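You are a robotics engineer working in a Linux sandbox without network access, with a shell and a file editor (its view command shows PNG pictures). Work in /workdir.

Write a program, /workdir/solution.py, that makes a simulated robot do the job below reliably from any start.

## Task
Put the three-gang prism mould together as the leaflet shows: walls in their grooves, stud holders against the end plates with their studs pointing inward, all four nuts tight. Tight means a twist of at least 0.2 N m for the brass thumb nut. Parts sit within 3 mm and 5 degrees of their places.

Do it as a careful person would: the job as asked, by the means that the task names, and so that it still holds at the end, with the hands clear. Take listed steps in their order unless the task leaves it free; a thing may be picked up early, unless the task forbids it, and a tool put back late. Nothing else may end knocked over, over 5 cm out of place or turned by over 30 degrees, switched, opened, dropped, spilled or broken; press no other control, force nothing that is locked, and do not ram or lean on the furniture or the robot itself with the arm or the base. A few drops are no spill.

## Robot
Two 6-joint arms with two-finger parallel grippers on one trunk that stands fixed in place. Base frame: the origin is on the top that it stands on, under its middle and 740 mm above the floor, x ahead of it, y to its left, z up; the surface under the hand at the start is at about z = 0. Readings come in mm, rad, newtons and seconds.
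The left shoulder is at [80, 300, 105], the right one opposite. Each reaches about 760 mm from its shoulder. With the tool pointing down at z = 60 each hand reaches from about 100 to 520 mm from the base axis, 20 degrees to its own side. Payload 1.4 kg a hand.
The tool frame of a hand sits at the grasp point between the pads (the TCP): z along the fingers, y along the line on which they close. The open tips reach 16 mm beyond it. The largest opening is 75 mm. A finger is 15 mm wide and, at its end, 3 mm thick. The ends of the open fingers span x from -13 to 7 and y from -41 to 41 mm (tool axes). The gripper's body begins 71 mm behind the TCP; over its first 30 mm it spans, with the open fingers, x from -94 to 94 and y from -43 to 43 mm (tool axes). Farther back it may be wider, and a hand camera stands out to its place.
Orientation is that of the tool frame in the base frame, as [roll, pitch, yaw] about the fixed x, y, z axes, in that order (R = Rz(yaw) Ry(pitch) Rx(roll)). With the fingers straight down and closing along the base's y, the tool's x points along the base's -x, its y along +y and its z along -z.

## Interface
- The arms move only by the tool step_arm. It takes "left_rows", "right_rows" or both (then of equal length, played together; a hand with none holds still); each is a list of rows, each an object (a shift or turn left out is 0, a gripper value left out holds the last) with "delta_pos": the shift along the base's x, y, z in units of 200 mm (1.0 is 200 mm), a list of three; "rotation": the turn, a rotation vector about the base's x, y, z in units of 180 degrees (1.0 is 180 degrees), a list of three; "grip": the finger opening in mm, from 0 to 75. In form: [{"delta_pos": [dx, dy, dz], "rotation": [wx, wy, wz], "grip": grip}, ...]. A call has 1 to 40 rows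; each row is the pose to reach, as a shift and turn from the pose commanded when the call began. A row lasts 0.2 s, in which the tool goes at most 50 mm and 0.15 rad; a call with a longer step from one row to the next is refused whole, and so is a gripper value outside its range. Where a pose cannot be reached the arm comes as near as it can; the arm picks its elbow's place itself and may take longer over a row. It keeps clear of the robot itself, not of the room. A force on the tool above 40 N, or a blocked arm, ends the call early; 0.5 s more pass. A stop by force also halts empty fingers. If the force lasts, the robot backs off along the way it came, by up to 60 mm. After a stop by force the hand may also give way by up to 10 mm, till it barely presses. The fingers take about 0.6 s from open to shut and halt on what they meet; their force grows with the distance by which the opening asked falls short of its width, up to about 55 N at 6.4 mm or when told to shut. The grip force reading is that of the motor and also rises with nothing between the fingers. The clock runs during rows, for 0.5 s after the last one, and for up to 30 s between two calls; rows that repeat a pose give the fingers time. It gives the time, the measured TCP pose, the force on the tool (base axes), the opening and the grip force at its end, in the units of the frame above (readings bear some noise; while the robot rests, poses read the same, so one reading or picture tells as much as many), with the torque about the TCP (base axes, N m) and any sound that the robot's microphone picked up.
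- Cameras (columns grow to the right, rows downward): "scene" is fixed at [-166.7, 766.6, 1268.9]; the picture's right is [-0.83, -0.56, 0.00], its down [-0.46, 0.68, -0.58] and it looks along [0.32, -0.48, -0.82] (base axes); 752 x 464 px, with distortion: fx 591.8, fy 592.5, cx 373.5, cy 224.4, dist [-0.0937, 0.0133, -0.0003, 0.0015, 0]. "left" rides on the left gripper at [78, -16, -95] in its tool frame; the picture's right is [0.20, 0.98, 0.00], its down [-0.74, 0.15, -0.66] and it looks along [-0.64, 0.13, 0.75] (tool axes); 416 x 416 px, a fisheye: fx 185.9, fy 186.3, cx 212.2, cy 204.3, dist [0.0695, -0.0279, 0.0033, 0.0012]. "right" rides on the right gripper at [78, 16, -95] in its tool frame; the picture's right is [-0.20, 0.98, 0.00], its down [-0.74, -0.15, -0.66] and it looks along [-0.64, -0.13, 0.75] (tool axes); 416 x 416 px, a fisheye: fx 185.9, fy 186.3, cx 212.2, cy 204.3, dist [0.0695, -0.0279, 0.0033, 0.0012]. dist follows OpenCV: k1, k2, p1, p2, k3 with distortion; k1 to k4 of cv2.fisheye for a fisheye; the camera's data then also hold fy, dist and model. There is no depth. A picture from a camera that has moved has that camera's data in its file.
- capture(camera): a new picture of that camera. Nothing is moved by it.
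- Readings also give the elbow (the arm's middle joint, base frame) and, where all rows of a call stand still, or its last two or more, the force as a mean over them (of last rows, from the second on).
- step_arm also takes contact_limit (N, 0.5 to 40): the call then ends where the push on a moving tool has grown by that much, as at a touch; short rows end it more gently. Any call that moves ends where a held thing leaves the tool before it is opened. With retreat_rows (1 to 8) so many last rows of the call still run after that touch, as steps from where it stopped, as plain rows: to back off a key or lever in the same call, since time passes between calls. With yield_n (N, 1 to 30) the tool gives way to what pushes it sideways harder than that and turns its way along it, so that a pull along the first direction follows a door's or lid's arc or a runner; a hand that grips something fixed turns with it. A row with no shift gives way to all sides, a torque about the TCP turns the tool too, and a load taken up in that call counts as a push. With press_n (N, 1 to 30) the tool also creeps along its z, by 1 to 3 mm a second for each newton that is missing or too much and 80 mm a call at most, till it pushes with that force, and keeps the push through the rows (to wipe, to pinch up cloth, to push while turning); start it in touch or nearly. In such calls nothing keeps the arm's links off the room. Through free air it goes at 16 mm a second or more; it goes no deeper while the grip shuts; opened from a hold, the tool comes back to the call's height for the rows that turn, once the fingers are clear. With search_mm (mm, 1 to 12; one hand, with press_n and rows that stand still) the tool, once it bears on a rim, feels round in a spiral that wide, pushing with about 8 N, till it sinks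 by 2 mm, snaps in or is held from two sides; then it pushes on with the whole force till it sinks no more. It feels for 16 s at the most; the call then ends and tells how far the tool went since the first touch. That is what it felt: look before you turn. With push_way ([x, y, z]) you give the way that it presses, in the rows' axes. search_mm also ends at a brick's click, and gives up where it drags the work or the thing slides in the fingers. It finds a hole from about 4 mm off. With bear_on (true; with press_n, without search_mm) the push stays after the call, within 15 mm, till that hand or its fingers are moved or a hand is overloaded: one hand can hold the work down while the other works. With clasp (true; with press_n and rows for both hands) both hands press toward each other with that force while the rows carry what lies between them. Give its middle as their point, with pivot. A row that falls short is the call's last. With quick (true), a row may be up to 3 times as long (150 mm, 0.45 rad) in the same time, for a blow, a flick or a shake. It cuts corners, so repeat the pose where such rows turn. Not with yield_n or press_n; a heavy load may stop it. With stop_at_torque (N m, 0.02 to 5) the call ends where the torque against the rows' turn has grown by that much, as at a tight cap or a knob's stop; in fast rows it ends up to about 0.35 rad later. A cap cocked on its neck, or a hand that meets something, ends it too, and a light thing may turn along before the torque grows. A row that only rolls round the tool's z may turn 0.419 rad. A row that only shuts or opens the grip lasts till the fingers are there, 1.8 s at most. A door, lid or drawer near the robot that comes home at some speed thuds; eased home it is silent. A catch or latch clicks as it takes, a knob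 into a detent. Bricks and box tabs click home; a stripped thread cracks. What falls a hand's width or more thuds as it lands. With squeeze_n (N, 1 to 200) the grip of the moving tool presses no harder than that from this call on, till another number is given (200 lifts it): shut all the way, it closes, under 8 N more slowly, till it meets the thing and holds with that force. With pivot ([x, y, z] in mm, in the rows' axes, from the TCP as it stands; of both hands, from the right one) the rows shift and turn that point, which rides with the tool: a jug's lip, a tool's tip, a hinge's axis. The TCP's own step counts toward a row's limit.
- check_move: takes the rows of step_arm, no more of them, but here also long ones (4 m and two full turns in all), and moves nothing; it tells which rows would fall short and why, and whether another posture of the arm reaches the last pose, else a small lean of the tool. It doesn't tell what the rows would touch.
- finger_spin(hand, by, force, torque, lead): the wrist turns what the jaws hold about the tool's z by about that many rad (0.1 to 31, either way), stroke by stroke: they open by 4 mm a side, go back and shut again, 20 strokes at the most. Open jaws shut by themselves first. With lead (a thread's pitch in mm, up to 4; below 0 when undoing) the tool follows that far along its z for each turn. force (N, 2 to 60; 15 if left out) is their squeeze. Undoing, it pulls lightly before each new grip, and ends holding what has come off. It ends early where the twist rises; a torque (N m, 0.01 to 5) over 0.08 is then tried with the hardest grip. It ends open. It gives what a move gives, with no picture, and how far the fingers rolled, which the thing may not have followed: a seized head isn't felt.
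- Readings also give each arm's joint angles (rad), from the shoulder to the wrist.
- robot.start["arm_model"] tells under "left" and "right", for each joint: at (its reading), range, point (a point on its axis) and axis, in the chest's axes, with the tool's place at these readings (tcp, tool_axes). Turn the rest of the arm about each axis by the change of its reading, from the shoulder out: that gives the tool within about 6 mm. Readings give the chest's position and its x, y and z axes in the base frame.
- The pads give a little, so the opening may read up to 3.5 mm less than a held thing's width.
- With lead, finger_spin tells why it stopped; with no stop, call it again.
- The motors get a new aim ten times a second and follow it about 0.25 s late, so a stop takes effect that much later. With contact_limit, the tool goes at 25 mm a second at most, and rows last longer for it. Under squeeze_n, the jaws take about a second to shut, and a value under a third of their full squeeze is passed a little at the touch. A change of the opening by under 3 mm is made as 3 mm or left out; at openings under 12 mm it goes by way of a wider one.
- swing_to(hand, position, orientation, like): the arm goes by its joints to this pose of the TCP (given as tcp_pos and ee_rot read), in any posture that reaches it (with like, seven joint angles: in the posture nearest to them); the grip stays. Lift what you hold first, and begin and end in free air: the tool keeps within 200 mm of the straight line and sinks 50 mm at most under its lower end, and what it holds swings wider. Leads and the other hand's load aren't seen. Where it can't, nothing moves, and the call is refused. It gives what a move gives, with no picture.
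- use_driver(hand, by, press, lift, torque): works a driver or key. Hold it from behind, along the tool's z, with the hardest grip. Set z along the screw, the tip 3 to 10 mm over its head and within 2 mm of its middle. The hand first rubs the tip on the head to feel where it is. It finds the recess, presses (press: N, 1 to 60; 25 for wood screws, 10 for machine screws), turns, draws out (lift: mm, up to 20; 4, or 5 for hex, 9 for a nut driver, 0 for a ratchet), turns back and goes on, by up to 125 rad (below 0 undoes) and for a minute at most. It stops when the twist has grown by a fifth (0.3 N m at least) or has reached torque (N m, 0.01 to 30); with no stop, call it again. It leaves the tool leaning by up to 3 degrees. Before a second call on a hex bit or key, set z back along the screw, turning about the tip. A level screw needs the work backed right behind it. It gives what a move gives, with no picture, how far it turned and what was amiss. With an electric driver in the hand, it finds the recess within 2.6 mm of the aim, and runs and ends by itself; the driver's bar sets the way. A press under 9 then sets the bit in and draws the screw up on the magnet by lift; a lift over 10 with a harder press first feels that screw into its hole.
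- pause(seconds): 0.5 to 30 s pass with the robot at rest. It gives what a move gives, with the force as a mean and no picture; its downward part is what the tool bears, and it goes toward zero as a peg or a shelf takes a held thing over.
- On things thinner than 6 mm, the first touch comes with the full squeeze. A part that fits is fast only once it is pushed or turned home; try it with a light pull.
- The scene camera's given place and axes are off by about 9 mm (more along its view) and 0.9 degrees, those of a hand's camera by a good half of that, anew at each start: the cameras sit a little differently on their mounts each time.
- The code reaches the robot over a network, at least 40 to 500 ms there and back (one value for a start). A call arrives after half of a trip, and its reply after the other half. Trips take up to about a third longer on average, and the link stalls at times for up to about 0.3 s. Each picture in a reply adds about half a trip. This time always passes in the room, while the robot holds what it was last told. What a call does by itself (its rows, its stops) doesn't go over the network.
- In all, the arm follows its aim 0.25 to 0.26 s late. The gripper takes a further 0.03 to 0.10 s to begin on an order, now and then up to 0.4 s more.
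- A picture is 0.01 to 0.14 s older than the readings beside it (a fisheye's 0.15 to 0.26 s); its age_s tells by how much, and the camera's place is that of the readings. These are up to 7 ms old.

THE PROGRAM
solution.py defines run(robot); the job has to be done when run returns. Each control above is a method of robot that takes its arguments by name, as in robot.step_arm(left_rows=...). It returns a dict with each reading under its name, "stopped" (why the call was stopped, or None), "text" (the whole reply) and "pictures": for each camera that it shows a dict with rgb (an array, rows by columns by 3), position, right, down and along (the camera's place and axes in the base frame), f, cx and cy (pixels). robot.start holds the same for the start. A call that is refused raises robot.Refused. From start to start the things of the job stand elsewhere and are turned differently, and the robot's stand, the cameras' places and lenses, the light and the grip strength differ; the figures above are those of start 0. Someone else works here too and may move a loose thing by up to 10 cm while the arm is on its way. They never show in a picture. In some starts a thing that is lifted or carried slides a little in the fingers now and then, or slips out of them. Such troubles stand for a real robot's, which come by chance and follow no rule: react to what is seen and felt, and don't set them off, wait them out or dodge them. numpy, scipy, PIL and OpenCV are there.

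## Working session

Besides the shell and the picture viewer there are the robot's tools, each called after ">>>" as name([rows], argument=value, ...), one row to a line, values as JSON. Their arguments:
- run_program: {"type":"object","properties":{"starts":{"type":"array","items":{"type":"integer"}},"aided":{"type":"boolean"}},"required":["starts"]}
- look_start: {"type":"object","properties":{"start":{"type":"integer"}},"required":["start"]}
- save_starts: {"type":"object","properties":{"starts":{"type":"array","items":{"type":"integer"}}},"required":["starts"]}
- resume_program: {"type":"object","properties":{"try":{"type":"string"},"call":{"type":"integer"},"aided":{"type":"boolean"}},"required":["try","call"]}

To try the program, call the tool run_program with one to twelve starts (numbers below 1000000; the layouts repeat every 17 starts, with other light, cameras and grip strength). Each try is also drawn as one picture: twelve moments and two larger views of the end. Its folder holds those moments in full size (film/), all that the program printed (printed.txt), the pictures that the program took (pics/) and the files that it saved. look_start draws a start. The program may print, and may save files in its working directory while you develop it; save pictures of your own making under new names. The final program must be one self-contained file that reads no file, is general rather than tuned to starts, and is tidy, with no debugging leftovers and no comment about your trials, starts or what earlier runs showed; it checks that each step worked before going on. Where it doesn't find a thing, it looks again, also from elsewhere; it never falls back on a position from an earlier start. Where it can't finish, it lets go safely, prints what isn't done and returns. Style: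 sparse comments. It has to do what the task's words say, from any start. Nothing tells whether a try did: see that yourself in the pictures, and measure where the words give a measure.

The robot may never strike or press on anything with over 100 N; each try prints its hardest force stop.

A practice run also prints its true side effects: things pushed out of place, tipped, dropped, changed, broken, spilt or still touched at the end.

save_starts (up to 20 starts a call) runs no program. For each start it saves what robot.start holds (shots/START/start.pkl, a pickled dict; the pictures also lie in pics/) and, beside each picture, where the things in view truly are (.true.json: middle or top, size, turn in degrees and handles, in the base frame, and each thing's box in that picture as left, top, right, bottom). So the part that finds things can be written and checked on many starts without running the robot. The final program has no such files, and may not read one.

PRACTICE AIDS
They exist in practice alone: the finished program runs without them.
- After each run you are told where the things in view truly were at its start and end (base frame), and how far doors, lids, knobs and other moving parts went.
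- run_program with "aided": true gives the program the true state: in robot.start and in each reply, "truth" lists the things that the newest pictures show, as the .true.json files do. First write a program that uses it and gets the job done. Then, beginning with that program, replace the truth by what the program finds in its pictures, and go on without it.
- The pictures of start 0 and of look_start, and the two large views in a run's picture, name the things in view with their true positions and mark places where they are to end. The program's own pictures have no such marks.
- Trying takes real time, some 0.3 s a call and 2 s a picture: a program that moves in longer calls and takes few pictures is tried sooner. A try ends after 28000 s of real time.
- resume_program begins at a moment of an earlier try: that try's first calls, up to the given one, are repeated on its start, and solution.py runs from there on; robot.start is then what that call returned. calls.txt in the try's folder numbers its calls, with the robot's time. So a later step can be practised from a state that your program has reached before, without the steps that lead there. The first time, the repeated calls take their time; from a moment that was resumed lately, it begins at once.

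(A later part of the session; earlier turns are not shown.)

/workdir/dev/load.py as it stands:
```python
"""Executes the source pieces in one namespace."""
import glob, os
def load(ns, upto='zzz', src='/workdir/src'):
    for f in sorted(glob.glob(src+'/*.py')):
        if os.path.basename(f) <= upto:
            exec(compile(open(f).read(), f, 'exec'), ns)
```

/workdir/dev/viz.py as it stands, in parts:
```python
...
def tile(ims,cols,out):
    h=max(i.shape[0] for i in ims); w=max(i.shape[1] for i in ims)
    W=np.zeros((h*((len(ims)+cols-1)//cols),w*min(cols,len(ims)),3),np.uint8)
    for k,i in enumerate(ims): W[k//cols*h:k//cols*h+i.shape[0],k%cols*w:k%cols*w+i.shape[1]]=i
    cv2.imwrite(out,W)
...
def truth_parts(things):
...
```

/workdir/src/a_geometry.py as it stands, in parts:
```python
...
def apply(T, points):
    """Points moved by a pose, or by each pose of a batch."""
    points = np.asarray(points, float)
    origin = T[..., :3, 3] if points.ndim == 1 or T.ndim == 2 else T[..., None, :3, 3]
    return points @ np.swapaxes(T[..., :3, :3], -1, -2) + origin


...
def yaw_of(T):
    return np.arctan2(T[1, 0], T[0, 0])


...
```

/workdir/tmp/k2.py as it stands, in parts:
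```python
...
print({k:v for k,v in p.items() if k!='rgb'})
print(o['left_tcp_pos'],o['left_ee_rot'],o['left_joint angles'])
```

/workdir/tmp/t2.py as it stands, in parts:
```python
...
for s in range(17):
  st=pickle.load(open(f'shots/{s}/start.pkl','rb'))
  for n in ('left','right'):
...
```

```bash
cd /workdir && cat src/f_bench.py src/fa_survey.py src/g_handle.py
```

```text
# ---------------------------------------------------------------- the bench: what stands where, and how to get about

class Trouble(Exception):
    """A step did not work out."""


class Part:
    def __init__(self, kind, pose):
        self.kind, self.pose, self.shape = kind, pose, SHAPES[kind]
        self.seat = None


POSTS = np.array([[(-45, -45, 0), (45, 45, 900)]] + [box for y in (-300, 300) for box in (
    [(20, y - 45, 0), (110, y + 45, 150)], [(22, y - 102, 0), (98, y + 102, 20)])], float)
PARTITION = np.array([[(-900, 85, 0), (900, 300, 900)]], float)
ARM_SLACK = prior((2, 2, 1.5), 0.6)


class Bench:
    def __init__(self, robot):
        self.robot = robot
        self.arms = [Arm(robot, "left"), Arm(robot, "right")]
        self.parts = []
        self.base = None
        self.sightings, self.views = [], []
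        self.fixtures = [(POSTS, np.eye(4))]
        self.unseen = [(np.array([[(-100, -800, 0), (900, 800, 50)]], float), np.eye(4))]
        self.rng = np.random.default_rng(0)

    def obstacles(self, *skip):
        return self.fixtures + self.unseen + [(p.shape.boxes, p.pose) for p in self.parts if p not in skip]

    def scenery(self, *skip):
        return [(p.shape, p.pose) for p in self.parts if p not in skip]

    def mould(self):
        return [self.base] + [p for p in self.parts if p.seat is not None]

    def look(self, arm=None):
        """A picture from a hand's camera or the scene's, with a mask of what the robot leaves open."""
        view = arm.look() if arm else View(self.robot.capture(camera="scene")["pictures"]["scene"])
        view.open = view.clear.copy()
        for other in self.arms:
            centres, radii = other.body()
            count = 16 if other is arm else None
            blot(view, view.open, centres[:count], radii[:count])
        return view

    def balls(self, arm):
        balls = hand_balls(arm.name, arm.opening)
        if arm.part:
            held = part_balls(arm.part.kind, 0)
            balls = np.vstack([balls, np.c_[apply(arm.held, held[:, :3]), held[:, 3]]])
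        return balls

    def raised(self, arm, q, height):
        """A posture with the tool straight above where it is, or else with the arm lifted from the shoulder."""
        T = arm.pose(q)
        rise = max(0.0, height - T[2, 3])
        up, room = arm.solve(shifted(T, Z * rise))
        return up if room > 0.05 else q + np.eye(6)[1] * rise / arm.chain.jacobian(q)[2, 1]

    def travel(self, arm, goal, speed=200.0):
        """Takes the hand to these joint readings on a way that keeps clear of everything."""
        for other in self.arms:
            if other is not arm and not other.parked:
                self.park(other)
        self.route(arm, goal, speed)

    def route(self, arm, goal, speed=200.0):
        start, balls, obstacles = arm.q, self.balls(arm), self.obstacles(arm.part)
        ways = [[start, goal]]
        for pull in (0, 0.5, 1):
            for height in (100, 130, 170) if pull == 0 else (130,):
                ups = [self.raised(arm, q, height) for q in (start, goal)]
                pulled = [q + pull * (arm.home - q) * (0, 1, 1, 1, 0, 0) for q in ups]
                ways.append([start, ups[0]] + (pulled if pull else []) + [ups[1], goal])
        ends = room_for(balls, arm.pose(np.array([start, goal])), obstacles)
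        best = (-np.inf, None)
        for way in ways:
            path = np.vstack([np.linspace(a, b, 2 + int(np.abs(b - a).max() / 0.04)) for a, b in zip(way, way[1:])])
            poses = arm.pose(path)
            away = [np.linalg.norm(apply(poses, balls[::9, :3]) - apply(poses[i], balls[::9, :3]), axis=-1).max(-1) for i in (0, -1)]
            need = np.minimum(18, np.minimum(*[end - 1.5 + 0.15 * d for end, d in zip(ends, away)]))
            spare = (room_for(balls, poses, obstacles) - need).min()
            best = max(best, (spare, way), key=lambda entry: entry[0])
            if spare > 0:
                break
        log("route", arm.name, len(best[1]), best[0])  # dbg
        if best[0] < -10:
            raise Trouble("no free way for the %s hand" % arm.name)
        arm.parked = False
        way = [q for q, before in zip(best[1][1:], best[1]) if np.abs(q - before).max() > 1e-3]
        for q in way:
            lead = arm.drag(q) * np.sign(q - arm.q) * (np.abs(q - arm.q) > 0.002)
            if not arm.glide(arm.aim_for(q) + lead, speed, rest=int(q is way[-1])):
                raise Trouble("the %s arm was stopped on its way" % arm.name)

    def park(self, arm):
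        self.route(arm, arm.home)
        arm.parked = True

    def viewpoints(self, arm, target, distances, count=400, margin=25):
        """Random postures, clear of everything, in which the hand's camera has the target well in view."""
        rng, foot = self.rng, arm.chain.point[0]
        heading = np.arctan2(*(target - foot)[1::-1])
        R = (axis_turns(Z, heading) @ axis_turns(Y, rng.uniform(-0.75, 0.2, count)) @ axis_turns(X, rng.normal(0, 0.2, count))
             @ axis_turns(Z, rng.uniform(-1.8, 1.8, count)) @ DOWN)
        ray = unit(np.c_[rng.normal(0, 0.15, count), rng.uniform(-0.75, -0.2, count), np.ones(count)])
        sight = apply(arm.mount, ray * rng.uniform(*distances, (count, 1)))
        tools = np.tile(np.eye(4), (count, 1, 1))
        tools[:, :3, :3], tools[:, :3, 3] = R, target - (R @ sight[..., None])[..., 0]
        q, room = arm.solve(tools)
        good = np.flatnonzero(room > 0.12)
        if len(good):
            good = good[room_for(self.balls(arm), tools[good], self.obstacles(arm.part)) >= margin]
        return q[good], tools[good]

    # ------------------------------------------------------------ calibration

    def find_mount(self, arm):
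        """Where the camera sits on the hand, from the outline of the open fingers."""
        nominal = camera_mount(arm.name)
        view = View(self.robot.capture(camera=arm.name)["pictures"][arm.name])
        view.pose = nominal
        spread = joined(prior(3.5, 0.3), np.r_[6 * nominal[:3, 2], 0, 0, 0][:, None])
        for widen in (1, 2):
            fit = Fit([view], [(finger_shape(arm.width), np.eye(4))], spread * np.repeat((widen, 1), 3)[:, None], (0, 0, 0), seek=8)
            log("mount", arm.name, fit.nudge[:3], fit.support)  # dbg
            if fit.support > 0.85:
                arm.mount = inv(fit.moved(np.eye(4))) @ nominal
                return True
        return False

    def sight_base(self, arm, spread):
        view, tool = self.look(arm), arm.pose()
        fit = Fit([view], [(self.base.shape, self.base.pose)], spread, tool[:3, 3], self.scenery(self.base), seek=5)
        show("calib", view, fit)  # dbg
        if fit.support > 0.7 and fit.seen > 50:
            self.note_base(arm, view, fit.moved(self.base.pose), 3 * np.linalg.inv(fit.info + np.linalg.inv(4 * spread @ spread.T)))

    def note_base(self, arm, view, seen, noise):
        slack = arm.chain.jacobian(arm.q) * (0.0015, 0.0015, 0.002, 0.004, 0.004, 0.004)
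        noise = noise + slack @ slack.T + prior(0.3, 0.1) ** 2
        self.sightings.append((arm, arm.q, inv(seen) @ arm.pose(), np.linalg.inv(np.linalg.cholesky(noise))))
        self.views.append(view)
        self.adjust()

    def adjust(self):
        """The arms' errors and the base plate's place that best explain all sightings of the plate."""
        spread = np.r_[ERROR_SPREAD, ERROR_SPREAD, 30, 30, 0.1]
        mean = np.r_[ERROR_MEAN, ERROR_MEAN, self.base.pose[:2, 3], yaw_of(self.base.pose)]
        state = np.r_[self.arms[0].error, self.arms[1].error, mean[26:]]
        for _ in range(3):
            rows, misses = [np.diag(1 / spread)], [(mean - state) / spread]
            for arm, q, tool, whiten in self.sightings:
                T = self.base.pose @ tool
                miss = whiten @ gap(arm.pose(q), T)
                slope = np.zeros((6, 29))
                first = 13 * self.arms.index(arm)
                slope[:, first:first + 13] = arm.error_slope(q)
                slope[:, 26:] = -about(np.eye(6)[:, [0, 1, 5]], self.base.pose[:3, 3], T[:3, 3])
                trust = 1 / np.sqrt(1 + miss @ miss / 30) if len(self.sightings) > 3 else 1
                rows.append(trust * whiten @ slope)
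                misses.append(trust * miss)
            state = state + np.linalg.lstsq(np.vstack(rows) * spread, np.concatenate(misses), rcond=None)[0] * spread
            self.arms[0].error, self.arms[1].error = state[:13], state[13:26]
            self.base.pose = flat_pose(state[26], state[27], 0, state[28])
        for view, (arm, _, tool, _) in zip(self.views, self.sightings):
            view.pose = self.base.pose @ tool @ arm.mount
        log("adjust", np.array([np.linalg.norm(m) for m in misses[1:]]).round(1))  # dbg

    def calibrate(self, arm, wanted=8):
        """Looks at the base plate from postures that tell most about the arm's errors."""
        known = np.eye(13)
        for attempt in range(2 * wanted):
            done = sum(s[0] is arm for s in self.sightings)
            if done >= wanted:
                break
            postures = self.viewpoints(arm, self.base.pose[:3, 3], (190, 300), margin=29)[0][:60]
            if not len(postures):
                continue
            slopes = [np.linalg.solve(prior(1, 0.3), arm.error_slope(q)) * ERROR_SPREAD for q in postures]
            gain = [np.linalg.slogdet(known + s.T @ s)[1] - 0.3 * np.abs(q - arm.q).max() for q, s in zip(postures, slopes)]
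            best = int(np.argmax(gain))
            known += slopes[best].T @ slopes[best]
            self.travel(arm, postures[best])
            self.sight_base(arm, prior(14, 2.5) if done < 2 else prior(6, 1.8) if done < 4 else prior(3, 1))
        log("error", arm.name, arm.error[:10] * 1000, arm.error[10:], self.base.pose[:2, 3], yaw_of(self.base.pose) / DEG)  # dbg
        if sum(s[0] is arm for s in self.sightings) < wanted / 2:
            raise Trouble("the %s hand's camera does not make out the base plate" % arm.name)


# ---------------------------------------------------------------- finding the parts

class Survey(Bench):
    def floor(self, places):
        """The height of what lies under these places: the table, the rack or the base plate."""
        height = np.zeros(len(places))
        for part in self.parts:
            if part.kind in ("base", "rack"):
                local = apply(inv(part.pose), np.c_[places, height])
                size = part.shape.boxes[0, 1]
                height[(np.abs(local[:, :2]) < size[:2]).all(1)] = size[2]
        return height

    def put_leaflet(self, pose):
        """Notes the leaflet, and the partition that stands behind it."""
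        self.parts = [p for p in self.parts if p.kind != "leaflet"] + [Part("leaflet", pose)]
        self.fixtures[1:] = [(PARTITION, flat_pose(pose[0, 3], pose[1, 3], 0, yaw_of(pose)))]

    def first_look(self):
        """Finds the leaflet and then the base plate before it, while the cameras are not yet calibrated."""
        leaflets, bases = [], []
        for pan in (0, -0.8, 0.7):
            for arm in self.arms:
                self.route(arm, arm.home + np.eye(6)[0] * pan * arm.side * arm.chain.axis[0][2])
            view = self.look()
            leaflets += Hunt(view, "leaflet", lambda _: 0, self.rng).run(view.open)
            bases += Hunt(view, "base", lambda _: 0, self.rng).run(view.open)
            leaflets.sort(key=lambda entry: -entry[0])
            log("leaflet", [(round(s, 2), *T[:2, 3].round()) for s, T in leaflets[:3]])  # dbg
            show("first", view, parts=[(SHAPES["leaflet"], leaflets[0][1]), (SHAPES["base"], bases[0][1])])  # dbg
            if leaflets and leaflets[0][0] > 0.6:
                break
        for arm in self.arms:
            self.park(arm)
        if not leaflets:
            raise Trouble("the leaflet is not to be seen")
        leaflet = leaflets[0][1]
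        self.put_leaflet(leaflet)
        self.unseen.append((SHAPES["leaflet"].boxes + [[(-25, 0, 0), (25, 25, 25)]], leaflet))
        target = apply(flat_pose(leaflet[0, 3], leaflet[1, 3], 0, yaw_of(leaflet)), (0, -215, 0))
        bases = sorted((entry for entry in bases if np.linalg.norm(entry[1][:3, 3] - target) < 200), key=lambda entry: -entry[0])[:2]
        for arm in 4 * sorted(self.arms, key=lambda arm: -arm.side * target[1]):
            postures, tools = self.viewpoints(arm, target, (270, 350), 1000, 29)
            if not len(postures):
                continue
            self.travel(arm, postures[np.argmin(np.linalg.norm(((tools @ arm.mount)[:, :3, 3] - target)[:, :2], axis=1))])
            view = self.look(arm)
            guesses = Hunt(view, "base", lambda _: -20, self.rng).run(view.open, 1, (25, 0.04, 0.04))[:3] + bases
            fits = [(Fit([view], [(SHAPES["base"], T)], prior(10, 2.5), T[:3, 3], seek=4), T) for _, T in guesses]
            fit, T = max(fits, key=lambda entry: entry[0].merit, default=(None, None))
            log("base", [(round(s, 2), round(f.support, 2), round(f.seen), *f.moved(T)[:3, 3].round()) for (s, _), (f, T) in zip(guesses, fits)])  # dbg
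            show("first", view, fit)  # dbg
            if fit and fit.support > 0.75 and fit.seen > 60:
                T = fit.moved(T)
                self.base = Part("base", flat_pose(T[0, 3], T[1, 3], 0, yaw_of(T) + np.pi * (T[1, 0] < 0)))
                self.parts.append(self.base)
                self.note_base(arm, view, T @ frame(turn=Z * np.pi * (T[1, 0] < 0)), prior(3, 0.7) ** 2)
                return
        raise Trouble("the base plate is not to be seen")

    def covered(self, view, eyes, points):
        """How well a camera like the view's, at each of these poses, shows each point."""
        P = (points - eyes[:, None, :3, 3]) @ eyes[:, :3, :3]
        distance = np.linalg.norm(P, axis=-1)
        steep = (eyes[:, None, 2, 3] - points[:, 2]) / distance
        return view.shows(view.project(P), view.clear) * np.clip((520 - distance) / 160, 0, 1) * np.clip((steep - 0.45) / 0.25, 0, 1)

    def explore(self, points, wanted):
        """Takes the picture that shows most of what is still wanted at these points."""
        best = (0.0, None, None)
        for arm in self.arms:
            mine = wanted * (np.linalg.norm(points - arm.chain.point[0], axis=1) < 700)
            for target in points[self.rng.choice(len(points), 10, p=mine / mine.sum())] if mine.sum() > 0.1 else []:
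                postures, tools = self.viewpoints(arm, target, (250, 400), 60, 29)
                if len(postures):
                    gain = np.minimum(self.covered(arm.view, tools @ arm.mount, points), wanted).sum(1)
                    gain *= (0.8 if arm.parked else 1) / (1 + 0.1 * np.abs(postures - arm.q).max(1))
                    best = max(best, (gain.max(), arm, postures[gain.argmax()]), key=lambda entry: entry[0])
        gain, arm, posture = best
        log("explore", gain, wanted.sum())  # dbg
        if arm is not None:
            self.travel(arm, posture)
            self.views.append(self.look(arm))
            show("survey", self.views[-1])  # dbg
        return gain

    def wanted(self, points, times=1):
        return np.clip(times - sum(self.covered(view, view.pose[None], points)[0] for view in self.views), 0, 1)

    def table(self):
        """Points over the table within the arms' reach."""
        points = np.array([(x, y, 20.0) for x in range(-20, 760, 40) for y in range(-640, 641, 40)])
        near = np.min([np.linalg.norm((points - arm.chain.point[0])[:, :2], axis=1) for arm in self.arms], 0)
        fixed = self.fixtures + [(p.shape.boxes, p.pose) for p in self.parts if p.kind == "leaflet"]
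        ahead = apply(inv(self.fixtures[1][1]), points)[:, 1] < 60
        return points[(near < 600) & ahead & (clearance(points[:, None], np.zeros(1), fixed, False) > 15)]


# ---------------------------------------------------------------- taking hold and letting go

class Handler(Survey):
    def reach(self, arm, T, speed=80.0, tries=3, within=0.8, **options):
        """Brings the tool straight to a nearby pose, making up for friction."""
        goal = arm.solve(T)[0]
        lever = np.linalg.norm(arm.chain.jacobian(goal)[:3], axis=0) + 90
        for attempt in range(tries):
            miss = goal - arm.q
            way, drag = np.sign(miss), arm.drag(goal)
            off = np.abs(miss) * lever > within / 2
            if np.abs(miss * lever).max() < within:
                break
            if np.abs(miss * lever).max() > 12:
                path = arm.solve(np.array([blend(arm.pose(), T, t) for t in (0.25, 0.5, 0.75, 1)]))[0]
                arm.glide(arm.aim_for(path) + 0.9 * drag * way * off, speed, rest=1, **options)
            else:
                lag = (arm.aim - arm.aim_for(arm.q)) * way
                arm.play([arm.aim + off * (miss + way * np.where(lag > 0.6 * drag, 0, 0.9 * drag - lag))] * 2, **options)
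            d = gap(arm.pose(), T)  # dbg
            log("  reach", d[:3], d[3:] / DEG, ((goal - arm.q) * 1000).round(1), ((arm.aim - arm.aim_for(arm.q)) * 1000).round())  # dbg
            if arm.reply["stopped"]:
                break
        return gap(arm.pose(), T)

    def sight(self, arm, part, shift, turn):
        """A resting part's pose as this arm sees it, or None if it is not where it was thought to be."""
        view, centre = arm.look(), part.pose[:3, 3]
        spread = joined(about(ARM_SLACK, arm.pose()[:3, 3], centre), prior((shift, shift, 0), (0, 0, turn)))
        fit = Fit([view], [(part.shape, part.pose)], spread, centre, self.scenery(part), seek=4)
        show("sight " + part.kind, view, fit)  # dbg
        log("sight", part.kind, fit.nudge[:3], fit.nudge[3:] / DEG, fit.support, fit.seen)  # dbg
        if fit.support < 0.6 or fit.seen < 15:
            return None
        part.pose = nudged(part.pose, fit.nudge * (1, 1, 0, 0, 0, 1))
        return fit.moved(nudged(part.pose, -fit.nudge * (1, 1, 0, 0, 0, 1)))

    def pick(self, arm, part, grasp):
        K = KINDS[part.kind]
        over = Z * (part.shape.boxes[:, 1, 2].max() - grasp[2, 3] + 27)
        spare = room_for(hand_balls(arm.name, K.width + 8), (part.pose @ grasp)[None], self.obstacles(part), False)[0]
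        arm.grip(K.width + 8 + 2 * np.clip(spare - 3, 0, 8), 1)
        self.travel(arm, arm.solve(shifted(part.pose @ grasp, over + 12 * Z))[0])
        seen = self.sight(arm, part, 6, 3)
        self.reach(arm, shifted(seen @ grasp, over), tries=1)
        seen = self.sight(arm, part, 1.5, 1)
        self.reach(arm, seen @ grasp, within=1.5)
        seen = self.sight(arm, part, 1, 1)
        log("before closing", gap(arm.pose(), seen @ grasp)[:3])  # dbg
        arm.grip(0, 4)
        log("closed", arm.width, arm.reply[arm.name + "_grasp_force"])  # dbg
        arm.part, arm.held = part, inv(arm.pose()) @ seen
        arm.load = (K.mass, apply(arm.held, part.shape.boxes.mean((0, 1))))
        self.reach(arm, shifted(arm.pose(), 25 * Z), 50, tries=1)
        self.sight_held(arm, arm.look())

    def sight_held(self, arm, view):
        part, tool = arm.part, arm.pose()
        R = np.kron(np.eye(2), tool[:3, :3])
        fit = Fit([view], [(part.shape, tool @ arm.held)], R @ prior((2, 1.2, 2), (0.6, 1.5, 0.6)), tool[:3, 3])
        arm.held = inv(tool) @ fit.moved(tool @ arm.held)
        d = R.T @ fit.nudge  # dbg
        log("held", d[:3], d[3:] / DEG, fit.support, fit.seen, "at", arm.held[:3, 3])  # dbg
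        show("held " + part.kind, view, fit)  # dbg
        return fit

    def sight_mould(self, arm, view, last=None, slack=1.0):
        """The base plate's pose as this arm sees it."""
        tool = arm.pose()
        move = np.eye(4) if last is None else last @ inv(self.base.pose)
        held = [(arm.part.shape, tool @ arm.held)] if arm.part else []
        fit = Fit([view], [(p.shape, move @ p.pose) for p in self.mould()], slack * ARM_SLACK, tool[:3, 3],
                  self.scenery(arm.part, *self.mould()) + held)
        log("mould", fit.nudge[:3], fit.nudge[3:] / DEG, fit.support, fit.seen)  # dbg
        show("mould", view, fit)  # dbg
        return fit.moved(move @ self.base.pose)

    def offset(self, arm, seat, base=None, slack=1.0):
        view = arm.look()
        self.sight_held(arm, view)
        base = self.sight_mould(arm, view, base, slack)
        d = gap(seat, inv(base) @ arm.pose() @ arm.held)
        log("OFFSET", d[:3], d[3:] / DEG, arm.force)  # dbg
        return base, d

    def line_up(self, arm, seat, height, error=np.zeros(6)):
        self.travel(arm, arm.solve(shifted(self.base.pose @ seat, Z * (height + 18)) @ inv(arm.held))[0], 150)
        base, d = self.offset(arm, seat)
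        J = arm.chain.jacobian(arm.q)
        side = np.array([1, np.sign(J[2, 1]), np.sign(J[2, 2]), -np.sign(J[2, 2]) * np.sign(J[3:, 2] @ J[3:, 3]),
                         -np.sign(J[:2, 0] @ J[:2, 4]), -np.sign(J[5, 0] * J[5, 5])])
        lag = -side * arm.drag(arm.q)
        for attempt in range(5):
            goal = arm.solve(base @ nudged(shifted(seat, Z * (height + (3.5 if attempt else 10))), error) @ inv(arm.held))[0]
            stroke = side * (2 * arm.drag(goal) + 0.013)
            arm.play([arm.aim_for(goal) + lag + stroke * t for t in (1, 1, 0.6, 0.3, 0.1, 0, 0)])
            base, d = self.offset(arm, seat, base, 0.5)
            if d[2] > height + 1.5 or not attempt:
                lag = arm.aim - arm.aim_for(arm.q)
            log("   lag", lag * 1000)  # dbg
            d -= error
            if np.linalg.norm(d[:2]) + 80 * abs(d[5]) < 1.2 and d[2] < height + 7 and np.abs(d[3:5]).max() < 0.012:
                break
        return base, d

    def wiggle(self, arm, force, radius=4.5, turns=3, count=11):
        """Presses the held part lightly on what is under it while it goes round in a widening ring and yaws to and fro."""
        J = arm.chain.jacobian(arm.q)
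        t = np.r_[np.zeros(3), np.linspace(0, 1, count * turns), 1]
        size = np.where(t % 1 > 0, 0.5 + 0.5 * t, 0)
        phase = 2 * np.pi * turns * t
        d = size[:, None] * np.c_[radius * np.cos(phase), radius * np.sin(phase), np.zeros((len(t), 3)), 0.016 * np.sin(1.4 * phase)]
        arm.play([arm.chain.inverse(nudged(arm.chain.forward(arm.aim), row))[0] for row in d], press_n=force, push_way=[0, 0, -1])
        log("force", arm.force, arm.reply.get(arm.name + "_mean force"))  # dbg
        arm.anchor(arm.q)

    def insert(self, arm, seat):
        depth = KINDS[arm.part.kind].depth
        for attempt in range(5):
            base, d = self.line_up(arm, seat, depth)
            for push in range(3):
                self.wiggle(arm, 1.5)
                before, (base, d) = min(d[2], depth), self.offset(arm, seat, base)
                log("RESULT", arm.part.kind, attempt, push, d[:3], d[3:] / DEG)  # dbg
                if d[2] < 3 and np.abs(d[3:5]).max() < 2.5 * DEG:
                    return base
                if d[2] > before - 3:
                    break
                self.reach(arm, base @ shifted(seat, Z * (d[2] + 3)) @ inv(arm.held), tries=1)
            self.reach(arm, shifted(arm.pose(), Z * (depth + 18 - d[2])), 50, tries=1)
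        raise Trouble("the %s does not go in" % arm.part.kind)

    def let_go(self, arm, spare=10):
        part = arm.part
        arm.part, arm.load = None, (0.0, np.zeros(3))
        arm.grip(arm.width + spare, 3)
        self.reach(arm, shifted(arm.pose(), Z * (part.shape.boxes[:, 1, 2].max() - inv(arm.held)[2, 3] + 32)), tries=1)

    def set_down(self, arm, pose):
        part = arm.part
        self.travel(arm, arm.solve(shifted(pose, 14 * Z) @ inv(arm.held))[0], 150)
        self.sight_held(arm, arm.look())
        self.reach(arm, shifted(pose, 4 * Z) @ inv(arm.held), tries=2)
        arm.press(3, rows=8)
        T = arm.pose() @ arm.held
        log("set down", gap(pose, T))  # dbg
        part.pose = flat_pose(T[0, 3], T[1, 3], pose[2, 3], yaw_of(T))
        self.let_go(arm)

    # ------------------------------------------------------------ choosing arms and grasps

    def holds(self, part, pose, lift, opening):
        """For each arm, the cost of each grasp of the part at this pose, and the twin of the pose that it takes."""
        K, poses = KINDS[part.kind], twins(part.kind, pose)
        costs = np.array([hold_costs(arm, poses[:, None] @ K.grasps, self.obstacles(part), lift, opening) for arm in self.arms])
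        return costs.min(1) + K.costs / 2, poses[costs.argmin(1)]

    def spots(self, part):
        """Free places to stand a part on the table or on the bare base plate."""
        poses = [flat_pose(x, y, 0, yaw * DEG) for x in range(140, 480, 30) for y in range(-420, 421, 30) for yaw in range(0, 360, 20)]
        if part.kind == "end":
            poses += [self.base.pose @ flat_pose(x, 0, PLATE, yaw * DEG) for x in (-30, 0, 30) for yaw in (70, 90, 110, 250, 270, 290)]
        poses = np.array(poses)
        corners = part_balls(part.kind, 0)
        corners = corners[corners[:, 2] == 0][::2]
        room = np.concatenate([room_for(corners, chunk, self.obstacles(part, self.base), False) for chunk in np.array_split(poses, 20)])
        off_plate = room_for(corners, poses, [(self.base.shape.boxes, self.base.pose)], False)
        return poses[(room > 20) & ((off_plate > 20) | (poses[:, 2, 3] > 0))]

    def plan(self, part, seat):
        """The next move of a part towards its seat: (cost, arm, pose as grasped, grasp, where it goes, whether that is the seat)."""
        K = KINDS[part.kind]
        here, starts = self.holds(part, part.pose, 30, K.width + 8)
        there, goals = self.holds(part, self.base.pose @ seat, K.depth + 10, K.width + 5)
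        there += 2 * K.costs
        a, g = np.unravel_index(np.argmin(here + there), here.shape)
        best = (here[a, g] + there[a, g], self.arms[a], starts[a, g], K.grasps[g], goals[a, g], True)
        if best[0] < 5 or not np.isfinite(here.min() + there.min()):
            return best
        spots = self.spots(part)
        legs = [[(a, g) for a in (0, 1) for g in np.argsort(costs[a])[:6] if np.isfinite(costs[a, g])] for costs in (here, there)]

        def via(poses, obstacles):
            return [np.array([costs[a, g] + hold_costs(self.arms[a], poses @ K.grasps[g], obstacles, 30, K.width + 8) for a, g in leg])
                    for costs, leg in zip((here, there), legs)]

        spots = spots[np.argsort(sum(c.min(0) for c in via(spots, None)))[:40]]
        first, second = via(spots, self.obstacles(part))
        costs = first.min(0) + second.min(0) + 5
        if not len(costs) or costs.min() >= best[0]:
            return best
        s = np.argmin(costs)
        a, g = legs[0][np.argmin(first[:, s])]
        return costs[s], self.arms[a], starts[a, g], K.grasps[g], spots[s], False
```

```bash
cd /workdir && for f in dev/pre.py dev/viz.py dev/hooks.py dev/phys.py dev/sheet.py dev/lg.sh; do echo "### $f"; cat $f; done; ls runs; ls runs/027_start30; ls shots/0 shots/0/pics
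```

```text
### dev/pre.py
import os; os.environ["OMP_NUM_THREADS"]=os.environ["OPENBLAS_NUM_THREADS"]="1"
import sys,pickle,time,glob,json; sys.path.insert(0,'/workdir/dev')
from load import load; load(globals())
exec(open('/workdir/dev/viz.py').read())
np.set_printoptions(precision=2,suppress=True,linewidth=200)
def nominal(n):
    s=1 if n=='right' else -1
    al=unit(np.array([-.643,-.133*s,.7545])); ri=unit(np.array([-.203*s,.979,0])); ri=unit(ri-al*(al@ri))
    return frame((78,16*s,-95),np.stack([ri,np.cross(al,ri),al],1))
def readpose(o,n): return frame(o[n+'_tcp_pos'],Rotation.from_euler('xyz',o[n+'_ee_rot']).as_matrix())
def fit_mount(pics,n):
    p=dict(pics[0]); p['rgb']=np.mean([q['rgb'] for q in pics],0); v=View(p); v.pose=nominal(n)
    f=Fit([v],[(finger_shape(75),np.eye(4))],prior(4.5,.3),(0,0,0),seek=6)
    return inv(f.moved(np.eye(4)))@nominal(n),f
### dev/viz.py
def up(rgb,S,gamma=0.8):
    im=(255*(rgb/255.)**gamma).astype(np.uint8)
    return cv2.resize(im,None,fx=S,fy=S,interpolation=cv2.INTER_CUBIC)[...,::-1].copy()
def dots(im,uv,S,col,r=1):
    for p in uv: cv2.circle(im,(int(((p[0]+.5)*S-.5)*16),int(((p[1]+.5)*S-.5)*16)),int(r*16),col,-1,cv2.LINE_AA,4)
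def draw_fit(im,f,S,k=0,r=1):
    if not f.seen: return
    n=[len(e.uv) for e in f.edges]; a=sum(n[:k]); e=f.edges[k]; h=f.hit[a:a+n[k]]
    dots(im,e.uv[h>.5],S,(0,255,0),r); dots(im,e.uv[h<=.5],S,(0,0,255),r)
def draw_parts(im,view,parts,S,col=(0,255,255),others=(),r=1):
    if parts: dots(im,Edges(view,parts,others,np.zeros(3)).uv,S,col,r)
def label(im,t,y=14): cv2.putText(im,str(t),(2,y),0,.45,(0,255,255),1,cv2.LINE_AA); return im
def tile(ims,cols,out):
    h=max(i.shape[0] for i in ims); w=max(i.shape[1] for i in ims)
    W=np.zeros((h*((len(ims)+cols-1)//cols),w*min(cols,len(ims)),3),np.uint8)
    for k,i in enumerate(ims): W[k//cols*h:k//cols*h+i.shape[0],k%cols*w:k%cols*w+i.shape[1]]=i
    cv2.imwrite(out,W)
KIND={'studded base plate':'base','grooved end plate':'end','mould wall':'wall','brass stud holder':'holder','blue clamp bar':'bar','brass thumb nut':'nut'}
def truth_parts(things):
    out=[]
    for t in things:
        k=KIND.get(t['name']); 
        if k is None: continue
        x,y,z=t['centre']; yaw=t['yaw']*DEG; z0=t['foot_top_z'][0]
        if k in('bar','holder'): yaw-=np.pi/2
        if k=='end': yaw+=np.pi/2
        T=flat_pose(x,y,z0,yaw)
        if k=='holder': T=T@frame((0,-7.5,0))
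        out.append((k,T,t))
    return out
def rectify(view,T,xr,yr,z,res,grid=5):
    xs=np.arange(*xr,res); ys=np.arange(*yr,res)[::-1]
    P=np.stack([*np.meshgrid(xs,ys),np.full((len(ys),len(xs)),z)],-1)
    uv=view.pixels(apply(T,P)).astype(np.float32)
    im=up(cv2.remap(view.rgb,uv,None,cv2.INTER_CUBIC),1)
    if grid:
        for x in np.arange(np.ceil(xr[0]/grid)*grid,xr[1],grid):
            for y in np.arange(np.ceil(yr[0]/grid)*grid,yr[1],grid):
                cv2.circle(im,(int(round((x-xs[0])/res)),int(round((ys[0]-y)/res))),1,(0,0,255) if x==0 or y==0 else (0,255,255),-1)
    return im
### dev/hooks.py
# development hooks: logging, annotated pictures, checkpoints
import os, pickle, time, re
cv2.setNumThreads(1)
np.set_printoptions(precision=2, suppress=True, linewidth=200, legacy='1.25')
DEV = dict(calls=0, t=0.0, n=0, t0=time.time(), trace=[])
def fmt(a): return '%.2f' % a if isinstance(a, (float, np.floating)) else str(a)
def log(*a):
    with open('log.txt', 'a') as f: print('[%d %.0fs]' % (DEV['calls'], DEV['t']), *map(fmt, a), file=f)
def pack(view):
    d = {k: v for k, v in vars(view).items() if k not in ('image', 'fields', 'rgb', 'mask', 'clear', 'cache', 'open')}
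    d['rgb'] = cv2.imencode('.png', view.rgb)[1]; d['mask'] = cv2.imencode('.png', view.mask)[1]; d['clear'] = cv2.imencode('.png', view.clear)[1]; d['open'] = cv2.imencode('.png', view.open)[1]; return d
def unpack(d):
    v = View.__new__(View); vars(v).update(d); v.rgb = cv2.imdecode(d['rgb'], 1); v.mask = cv2.imdecode(d['mask'], 0); v.clear = cv2.imdecode(d.get('clear', d['mask']), 0); v.hand = d.get('hand', []); v.open = cv2.imdecode(d.get('open', d['mask']), 0)
    v.image = v.rgb.astype(np.float32); v.fields = {}; v.cache = {}; return v
def show(tag, view, *fits, parts=(), **extra):
    os.makedirs('dbg', exist_ok=True); DEV['n'] += 1
    name = 'dbg/%04d_%s' % (DEV['calls'], tag.replace(' ', '_'))
    while os.path.exists(name + '.jpg'): name += '+'
    im = up(view.rgb, 2)
    for f in fits:
        for k, e in enumerate(f.edges):
            if e.view is view: draw_fit(im, f, 2, k)
    draw_parts(im, view, list(parts), 2)
    label(im, name[4:] + ' ' + ' '.join('%.2f/%d' % (f.support, f.seen) for f in fits))
    cv2.imwrite(name + '.jpg', im, [cv2.IMWRITE_JPEG_QUALITY, 88])
    pickle.dump(dict(view=pack(view), fits=[dict(f.args, nudge=f.nudge) for f in fits], **extra), open(name + '.pkl', 'wb'))
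_fit_init = Fit.__init__
def _init(self, views, parts, spread, pivot, others=(), **kw):
    _fit_init(self, views, parts, spread, pivot, others, **kw)
    name = lambda s: next((k for k, v in SHAPES.items() if v is s), None)
    self.args = dict(parts=[(name(s), T) for s, T in parts], spread=spread, pivot=pivot, others=[(name(s), T) for s, T in others], kw=kw)
Fit.__init__ = _init
class Spy:
    def __init__(s, robot): s._r = robot; s.start = robot.start; s.Refused = robot.Refused
    def __getattr__(s, k):
        f = getattr(s._r, k)
        def call(**kw):
            o = f(**kw); DEV['calls'] += 1; DEV['t'] = o.get('t', DEV['t'])
            if o.get('truth'): DEV['truth'] = o['truth']
            if o.get('stopped'): log('STOPPED', o['stopped'])
            extra = [l for l in o.get('text', '').split('\n') if l and not re.match(r'(t:|left_|right_|chest |left joints|right joints|truth|picture|\[image)', l)]
            if extra and k != 'capture': log('TEXT', ' | '.join(extra)[:600])
            return o
        return call
def checkpoint(job, views=False):
    r = job.robot; job.robot = None
    for a in job.arms: a.robot = None
    import copy
    state = dict(calls=DEV['calls'], arms=[{k: v for k, v in vars(a).items() if k not in ('chain', 'part', 'reply', 'view')} for a in job.arms],
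                 holds=[job.parts.index(a.part) if a.part else None for a in job.arms],
                 parts=[{k: v for k, v in vars(p).items() if k != 'shape'} for p in job.parts],
                 model=DEV['model'], views=[pack(v) for v in job.views] if views else [], rest={k: v for k, v in vars(job).items() if k not in ('robot', 'arms', 'parts', 'base', 'sightings', 'views')})
    os.makedirs('ckpt', exist_ok=True); pickle.dump(state, open('ckpt/%d.pkl' % DEV['calls'], 'wb'))
    job.robot = r
    for a in job.arms: a.robot = r
    log('CHECKPOINT', DEV['calls'])
def restore(cls, robot, path):
    st = pickle.load(open(path, 'rb')); robot.start = dict(robot.start, **st['model']); DEV['model'] = st['model']
    job = cls(robot); DEV['calls'] = st['calls']; job.unseen = []; vars(job).update(st['rest']); job.views = [unpack(d) for d in st.get('views', [])]
    for d in st['parts']:
        p = Part(d['kind'], d['pose']); vars(p).update(d); job.parts.append(p)
    job.base = [p for p in job.parts if p.kind == 'base'][0]
    for a, d, h in zip(job.arms, st['arms'], st['holds']):
        vars(a).update(d); a.robot = robot; a.part = None if h is None else job.parts[h]
    return job
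def remember(robot): DEV['model'] = {k: v for k, v in robot.start.items() if k not in ('pictures', 'truth', 'text')}
def truth_world(job, things):
    for k, T, t in truth_parts(things):
        if k == 'base' and T[1, 0] < 0: T = T @ frame(turn=Z * np.pi)
        job.parts.append(Part(k, T))
    job.base = [p for p in job.parts if p.kind == 'base'][0]
    job.parts.append(Part('leaflet', job.base.pose @ frame((0, -125, 0), Z * np.pi) @ frame(turn=X * 60 * DEG) @ frame((0, 150, 0))))

def resume(cls, robot, run, call):
    b = restore(cls, Spy(robot), '/workdir/runs/%s/ckpt/%d.pkl' % (run, call))
    for a in b.arms: a.note(robot.start)
    return b
def refit(path, k=0, **kw):
    d = pickle.load(open(path, 'rb')); v = unpack(d['view']); f = d['fits'][k]; S = lambda l: [(SHAPES[n], T) for n, T in l]
    return v, Fit([v], S(f['parts']), f['spread'], f['pivot'], S(f['others']), **dict(f['kw'], **kw)), d
def offline(cls, run, call):
    class R: start = pickle.load(open('/workdir/shots/0/start.pkl', 'rb')); Refused = Exception
    globals()['log'] = lambda *a: print(*map(fmt, a))
    return restore(cls, R(), '/workdir/runs/%s/ckpt/%d.pkl' % (run, call))
### dev/phys.py
exec(open('/workdir/dev/pre.py').read())
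exec(open('/workdir/dev/hooks.py').read())

def bring(b, kind, S):
    while True:
        t0 = time.time()
        c, a, start, g, goal, final, p = min([b.plan(p, S) + (p,) for p in b.parts if p.kind == kind and p.seat is None], key=lambda e: e[0])
        log('PLAN', kind, c, a.name, p.pose[:3, 3], g[:3, 2], goal[:3, 3], final, time.time() - t0)
        assert np.isfinite(c)
        p.pose = start; b.pick(a, p, g)
        if a.width < 3 or a.reply['stopped']:
            a.part, a.load = None, (0.0, np.zeros(3)); a.anchor(a.q); b.reach(a, shifted(a.pose(), 40 * Z), tries=1); continue
        if final: return a, inv(b.base.pose) @ goal
        b.set_down(a, goal)

def put(b, kind, S):
    a, S = bring(b, kind, S); b.insert(a, S); p = a.part
    p.seat = S; p.pose = b.base.pose @ S
    b.let_go(a); checkpoint(b)

def start0(robot):
    b = resume(Handler, robot, '006_start0', 61)
    H = [p.pose for p in b.parts if p.kind == 'holder']; c = np.mean([T[:3, 3] for T in H], 0)
    b.parts.append(Part('rack', flat_pose(c[0], c[1], 0, -3 * DEG)))
    v = View(pickle.load(open('/workdir/shots/0/start.pkl', 'rb'))['pictures']['scene'])
    r = v.rays(np.array([(428, 264), (404, 232), (431, 243), (449, 212)], float)) @ v.pose[:3, :3].T
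    P = v.pose[:3, 3] + r * ((8 - v.pose[2, 3]) / r[:, 2:]); P += (138, 49, 8) - P[0]
    b.parts = [p for p in b.parts if p.kind != 'nut'] + [Part('nut', flat_pose(x, y, 0, 0)) for x, y, _ in P]
    return b

def spin_log(b, a, **kw):
    o = b.robot.finger_spin(hand=a.name, **kw); a.note(o); log('SPIN', kw, a.q, a.pose()[:3, 3], o[a.name + '_torque'], a.width, o.get('fingers rolled'), o.get('strokes'))
    show('spin', a.look()); return o
### dev/sheet.py
import sys,glob,cv2,numpy as np
# usage: sheet.py run cols scale pattern...   (crop with CROP=y0,y1,x0,x1)
import os
run,cols,sc=sys.argv[1],int(sys.argv[2]),float(sys.argv[3]); fs=[]
for p in sys.argv[4:]: fs+=sorted(glob.glob(f'/workdir/runs/{run}/dbg/{p}*.jpg'))
y0,y1,x0,x1=map(int,os.environ.get('CROP','0,600,0,832').split(','))
ims=[]
for f in fs:
    im=cv2.imread(f); t=im[:18,:420].copy(); im=im[y0:y1,x0:x1].copy(); im[:18,:min(420,im.shape[1])]=t[:,:im.shape[1]]; ims.append(cv2.resize(im,None,fx=sc,fy=sc,interpolation=cv2.INTER_AREA if sc<1 else cv2.INTER_CUBIC))
h=max(i.shape[0] for i in ims); w=max(i.shape[1] for i in ims)
W=np.zeros((h*((len(ims)+cols-1)//cols),w*min(cols,len(ims)),3),np.uint8)
for k,i in enumerate(ims): W[k//cols*h:k//cols*h+i.shape[0],k%cols*w:k%cols*w+i.shape[1]]=i
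cv2.imwrite('/workdir/tmp/a.png',W); print(len(ims))
### dev/lg.sh
#!/bin/bash
# newest run's log, filtered: lg.sh [egrep -v pattern]
d=$(ls -d /workdir/runs/* | tail -1); echo $d; grep -Ev "${1:-^$}" $d/log.txt | cut -c1-${W:-170}
002_start12
003_start0
004_start0
004_start2
004_start5
004_start8
005_start5
006_start0
006_start8
007_start0
008_start0
009_start0
010_start0
011_start0
012_start0
013_start0
014_start0
015_start0
016_start0
017_start0
018_start0
019_start0
020_start0
021_start0
022_start0
023_start0
024_start0
025_start0
026_start18
026_start20
027_start18
027_start20
027_start30
calls.txt
ckpt
dbg
film
film.png
log.txt
pics
printed.txt
solution.py
shots/0:
pics
start.pkl

shots/0/pics:
000_left.json
000_left.png
000_left.true.json
000_right.json
000_right.png
000_right.true.json
000_scene.json
000_scene.png
000_scene.true.json
```

View /workdir/start0/pics/000_scene.png

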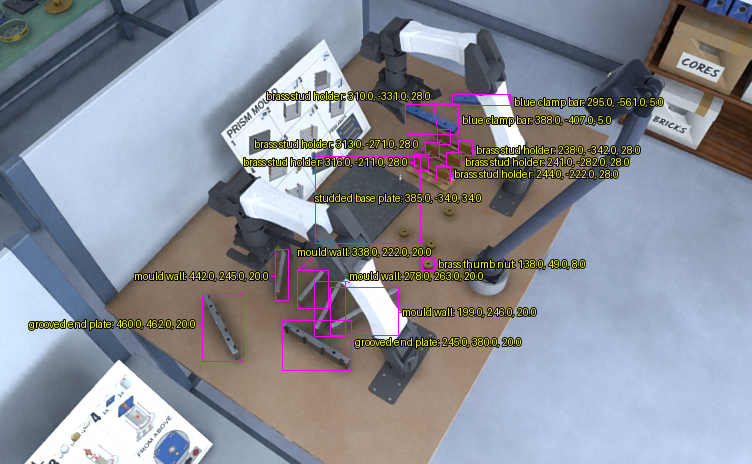

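```bash
cd /workdir && cat > tmp/lay.py <<'E'
exec(open('/workdir/dev/pre.py').read())
ims=[]
for s in range(17):
    th={}
    for c in ('scene','left','right'):
        j=json.load(open(f'shots/{s}/pics/000_{c}.true.json'))
        j=j['things'] if isinstance(j,dict) and 'things' in j else j
        for t in j: th[(t['name'],tuple(np.round(t['centre'])))]=t
    st=pickle.load(open(f'shots/{s}/start.pkl','rb'))
    P=truth_parts(th.values())
    print(s,' '.join('%s(%d,%d,%d)'%(k[:2],T[0,3],T[1,3],yaw_of(T)/DEG) for k,T,t in sorted(P,key=lambda e:e[0]) if k in('base','end','wall','bar')), 'L',np.round(st['left_tcp_pos']),'R',np.round(st['right_tcp_pos']))
    im=np.full((330,400,3),255,np.uint8); px=lambda p:(int(200-p[1]/4),int(280-p[0]/4))
    for k,T,t in P:
        b=SHAPES[k].boxes; lo,hi=b[:,0].min(0),b[:,1].max(0)
        c=apply(T,[(lo[0],lo[1],0),(hi[0],lo[1],0),(hi[0],hi[1],0),(lo[0],hi[1],0)])
        cv2.polylines(im,[np.array([px(p) for p in c])],True,dict(base=(0,0,0),end=(0,0,255),wall=(0,140,0),holder=(0,160,220),bar=(255,0,0),nut=(200,0,200))[k],1)
    for y in(-300,300): cv2.circle(im,px((60,y)),10,(90,90,90),1)
    cv2.circle(im,px((0,0)),10,(90,90,90),1); cv2.putText(im,str(s),(4,16),0,.6,(0,0,0),1); cv2.rectangle(im,(0,0),(399,329),(150,150,150)); ims.append(im[70:])
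    cv2.putText(ims[-1],str(s),(4,16),0,.6,(0,0,0),1)
tile(ims,4,'tmp/a.png')
E
python3 tmp/lay.py
```

```text
0 ba(388,-407,179) ba(295,-561,27) ba(385,-34,-96) en(460,462,155) en(245,380,0) wa(199,246,-115) wa(278,263,-80) wa(338,222,-91) wa(442,245,119) L [398. 295. 114.] R [ 398. -296.  119.]
1 ba(189,-180,51) ba(-41,-87,-45) ba(401,137,-139) en(713,519,151) en(693,444,139) wa(492,458,-155) wa(546,399,-136) wa(567,313,-132) wa(715,258,168) L [393. 296. 139.] R [ 309. -296.  183.]
2 ba(312,-446,-13) ba(416,-279,-84) ba(366,-28,-95) en(260,481,-158) en(332,383,166) wa(242,239,-71) wa(312,236,-91) wa(379,222,-88) wa(512,271,40) L [397. 296. 113.] R [ 396. -295.  120.]
3 ba(443,-501,178) ba(385,-78,-84) en(397,420,142) en(231,317,174) wa(217,189,-82) wa(288,167,-108) wa(361,164,-85) wa(531,253,-119) L [397. 295. 129.] R [ 399. -296.  126.]
4 ba(234,-616,13) ba(155,-490,162) ba(323,-59,-88) en(267,428,46) en(248,313,178) wa(190,152,-85) wa(274,177,-86) wa(318,183,-88) wa(403,184,-80) L [396. 295. 115.] R [ 395. -296.  122.]
5 ba(253,-431,6) ba(275,-538,145) ba(366,-35,-89) en(298,498,-150) en(415,410,178) wa(187,226,-102) wa(297,248,-101) wa(370,248,-95) wa(466,208,-103) L [398. 296. 112.] R [ 398. -296.  119.]
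6 ba(320,-557,15) ba(337,-644,3) ba(386,-104,-92) en(445,369,-29) en(240,296,162) wa(224,118,106) wa(314,138,-85) wa(354,158,-94) wa(527,148,29) L [397. 295. 113.] R [ 398. -296.  119.]
7 ba(434,-468,-117) ba(247,-518,-155) ba(387,-43,-96) en(421,497,-160) en(269,420,176) wa(247,289,-95) wa(331,253,-91) wa(374,249,-86) wa(466,271,101) L [396. 295. 113.] R [ 396. -295.  120.]
8 ba(326,-476,-4) ba(390,-381,-179) ba(383,91,-92) en(322,568,-19) en(258,482,161) wa(225,271,-106) wa(308,332,-91) wa(372,332,-75) wa(488,482,-48) L [399. 295. 113.] R [ 397. -295.  119.]
9 ba(465,-439,22) ba(264,-490,15) ba(328,-38,-79) en(164,449,-16) en(356,400,176) wa(146,207,-96) wa(229,221,-88) wa(338,258,-58) wa(445,238,-92) L [397. 296. 113.] R [ 397. -296.  120.]
10 ba(177,-440,-179) ba(367,-514,-51) ba(354,-44,-82) en(215,496,40) en(357,394,174) wa(261,224,-100) wa(304,206,-89) wa(335,260,-88) wa(454,291,-141) L [398. 295. 124.] R [ 398. -296.  126.]
11 ba(198,-532,80) ba(468,-459,33) ba(399,-50,-92) en(155,475,-150) en(344,411,162) wa(247,160,-89) wa(304,224,-95) wa(356,232,84) wa(405,225,-86) L [399. 295. 120.] R [ 397. -295.  119.]
12 ba(258,-534,145) ba(224,-288,94) ba(399,-29,-89) en(263,463,162) en(248,401,-179) wa(221,121,-102) wa(297,205,-74) wa(376,207,-81) wa(491,263,97) L [398. 295. 126.] R [ 399. -295.  128.]
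13 ba(300,-429,-2) ba(284,-551,37) ba(349,-23,-88) en(318,466,22) en(388,395,-175) wa(243,212,-95) wa(387,245,-88) wa(326,250,-102) wa(506,307,21) L [396. 296. 114.] R [ 395. -296.  121.]
14 ba(438,-524,-176) ba(346,-625,146) ba(341,-90,-89) en(272,408,-149) en(281,316,-174) wa(115,62,-115) wa(265,193,-81) wa(323,154,-98) wa(508,280,-139) L [396. 295. 113.] R [ 398. -295.  119.]
15 ba(231,-478,-167) ba(525,-510,62) ba(356,-41,-96) en(350,480,131) en(231,362,180) wa(268,217,-89) wa(309,229,-92) wa(374,214,-92) wa(548,254,-170) L [398. 295. 107.] R [ 398. -295.  129.]
16 ba(516,-392,31) ba(82,-424,10) ba(379,-35,-85) en(150,479,-46) en(343,395,-161) wa(206,256,-85) wa(302,229,-76) wa(358,240,-89) wa(492,314,-15) L [397. 295. 113.] R [ 396. -296.  120.]
```

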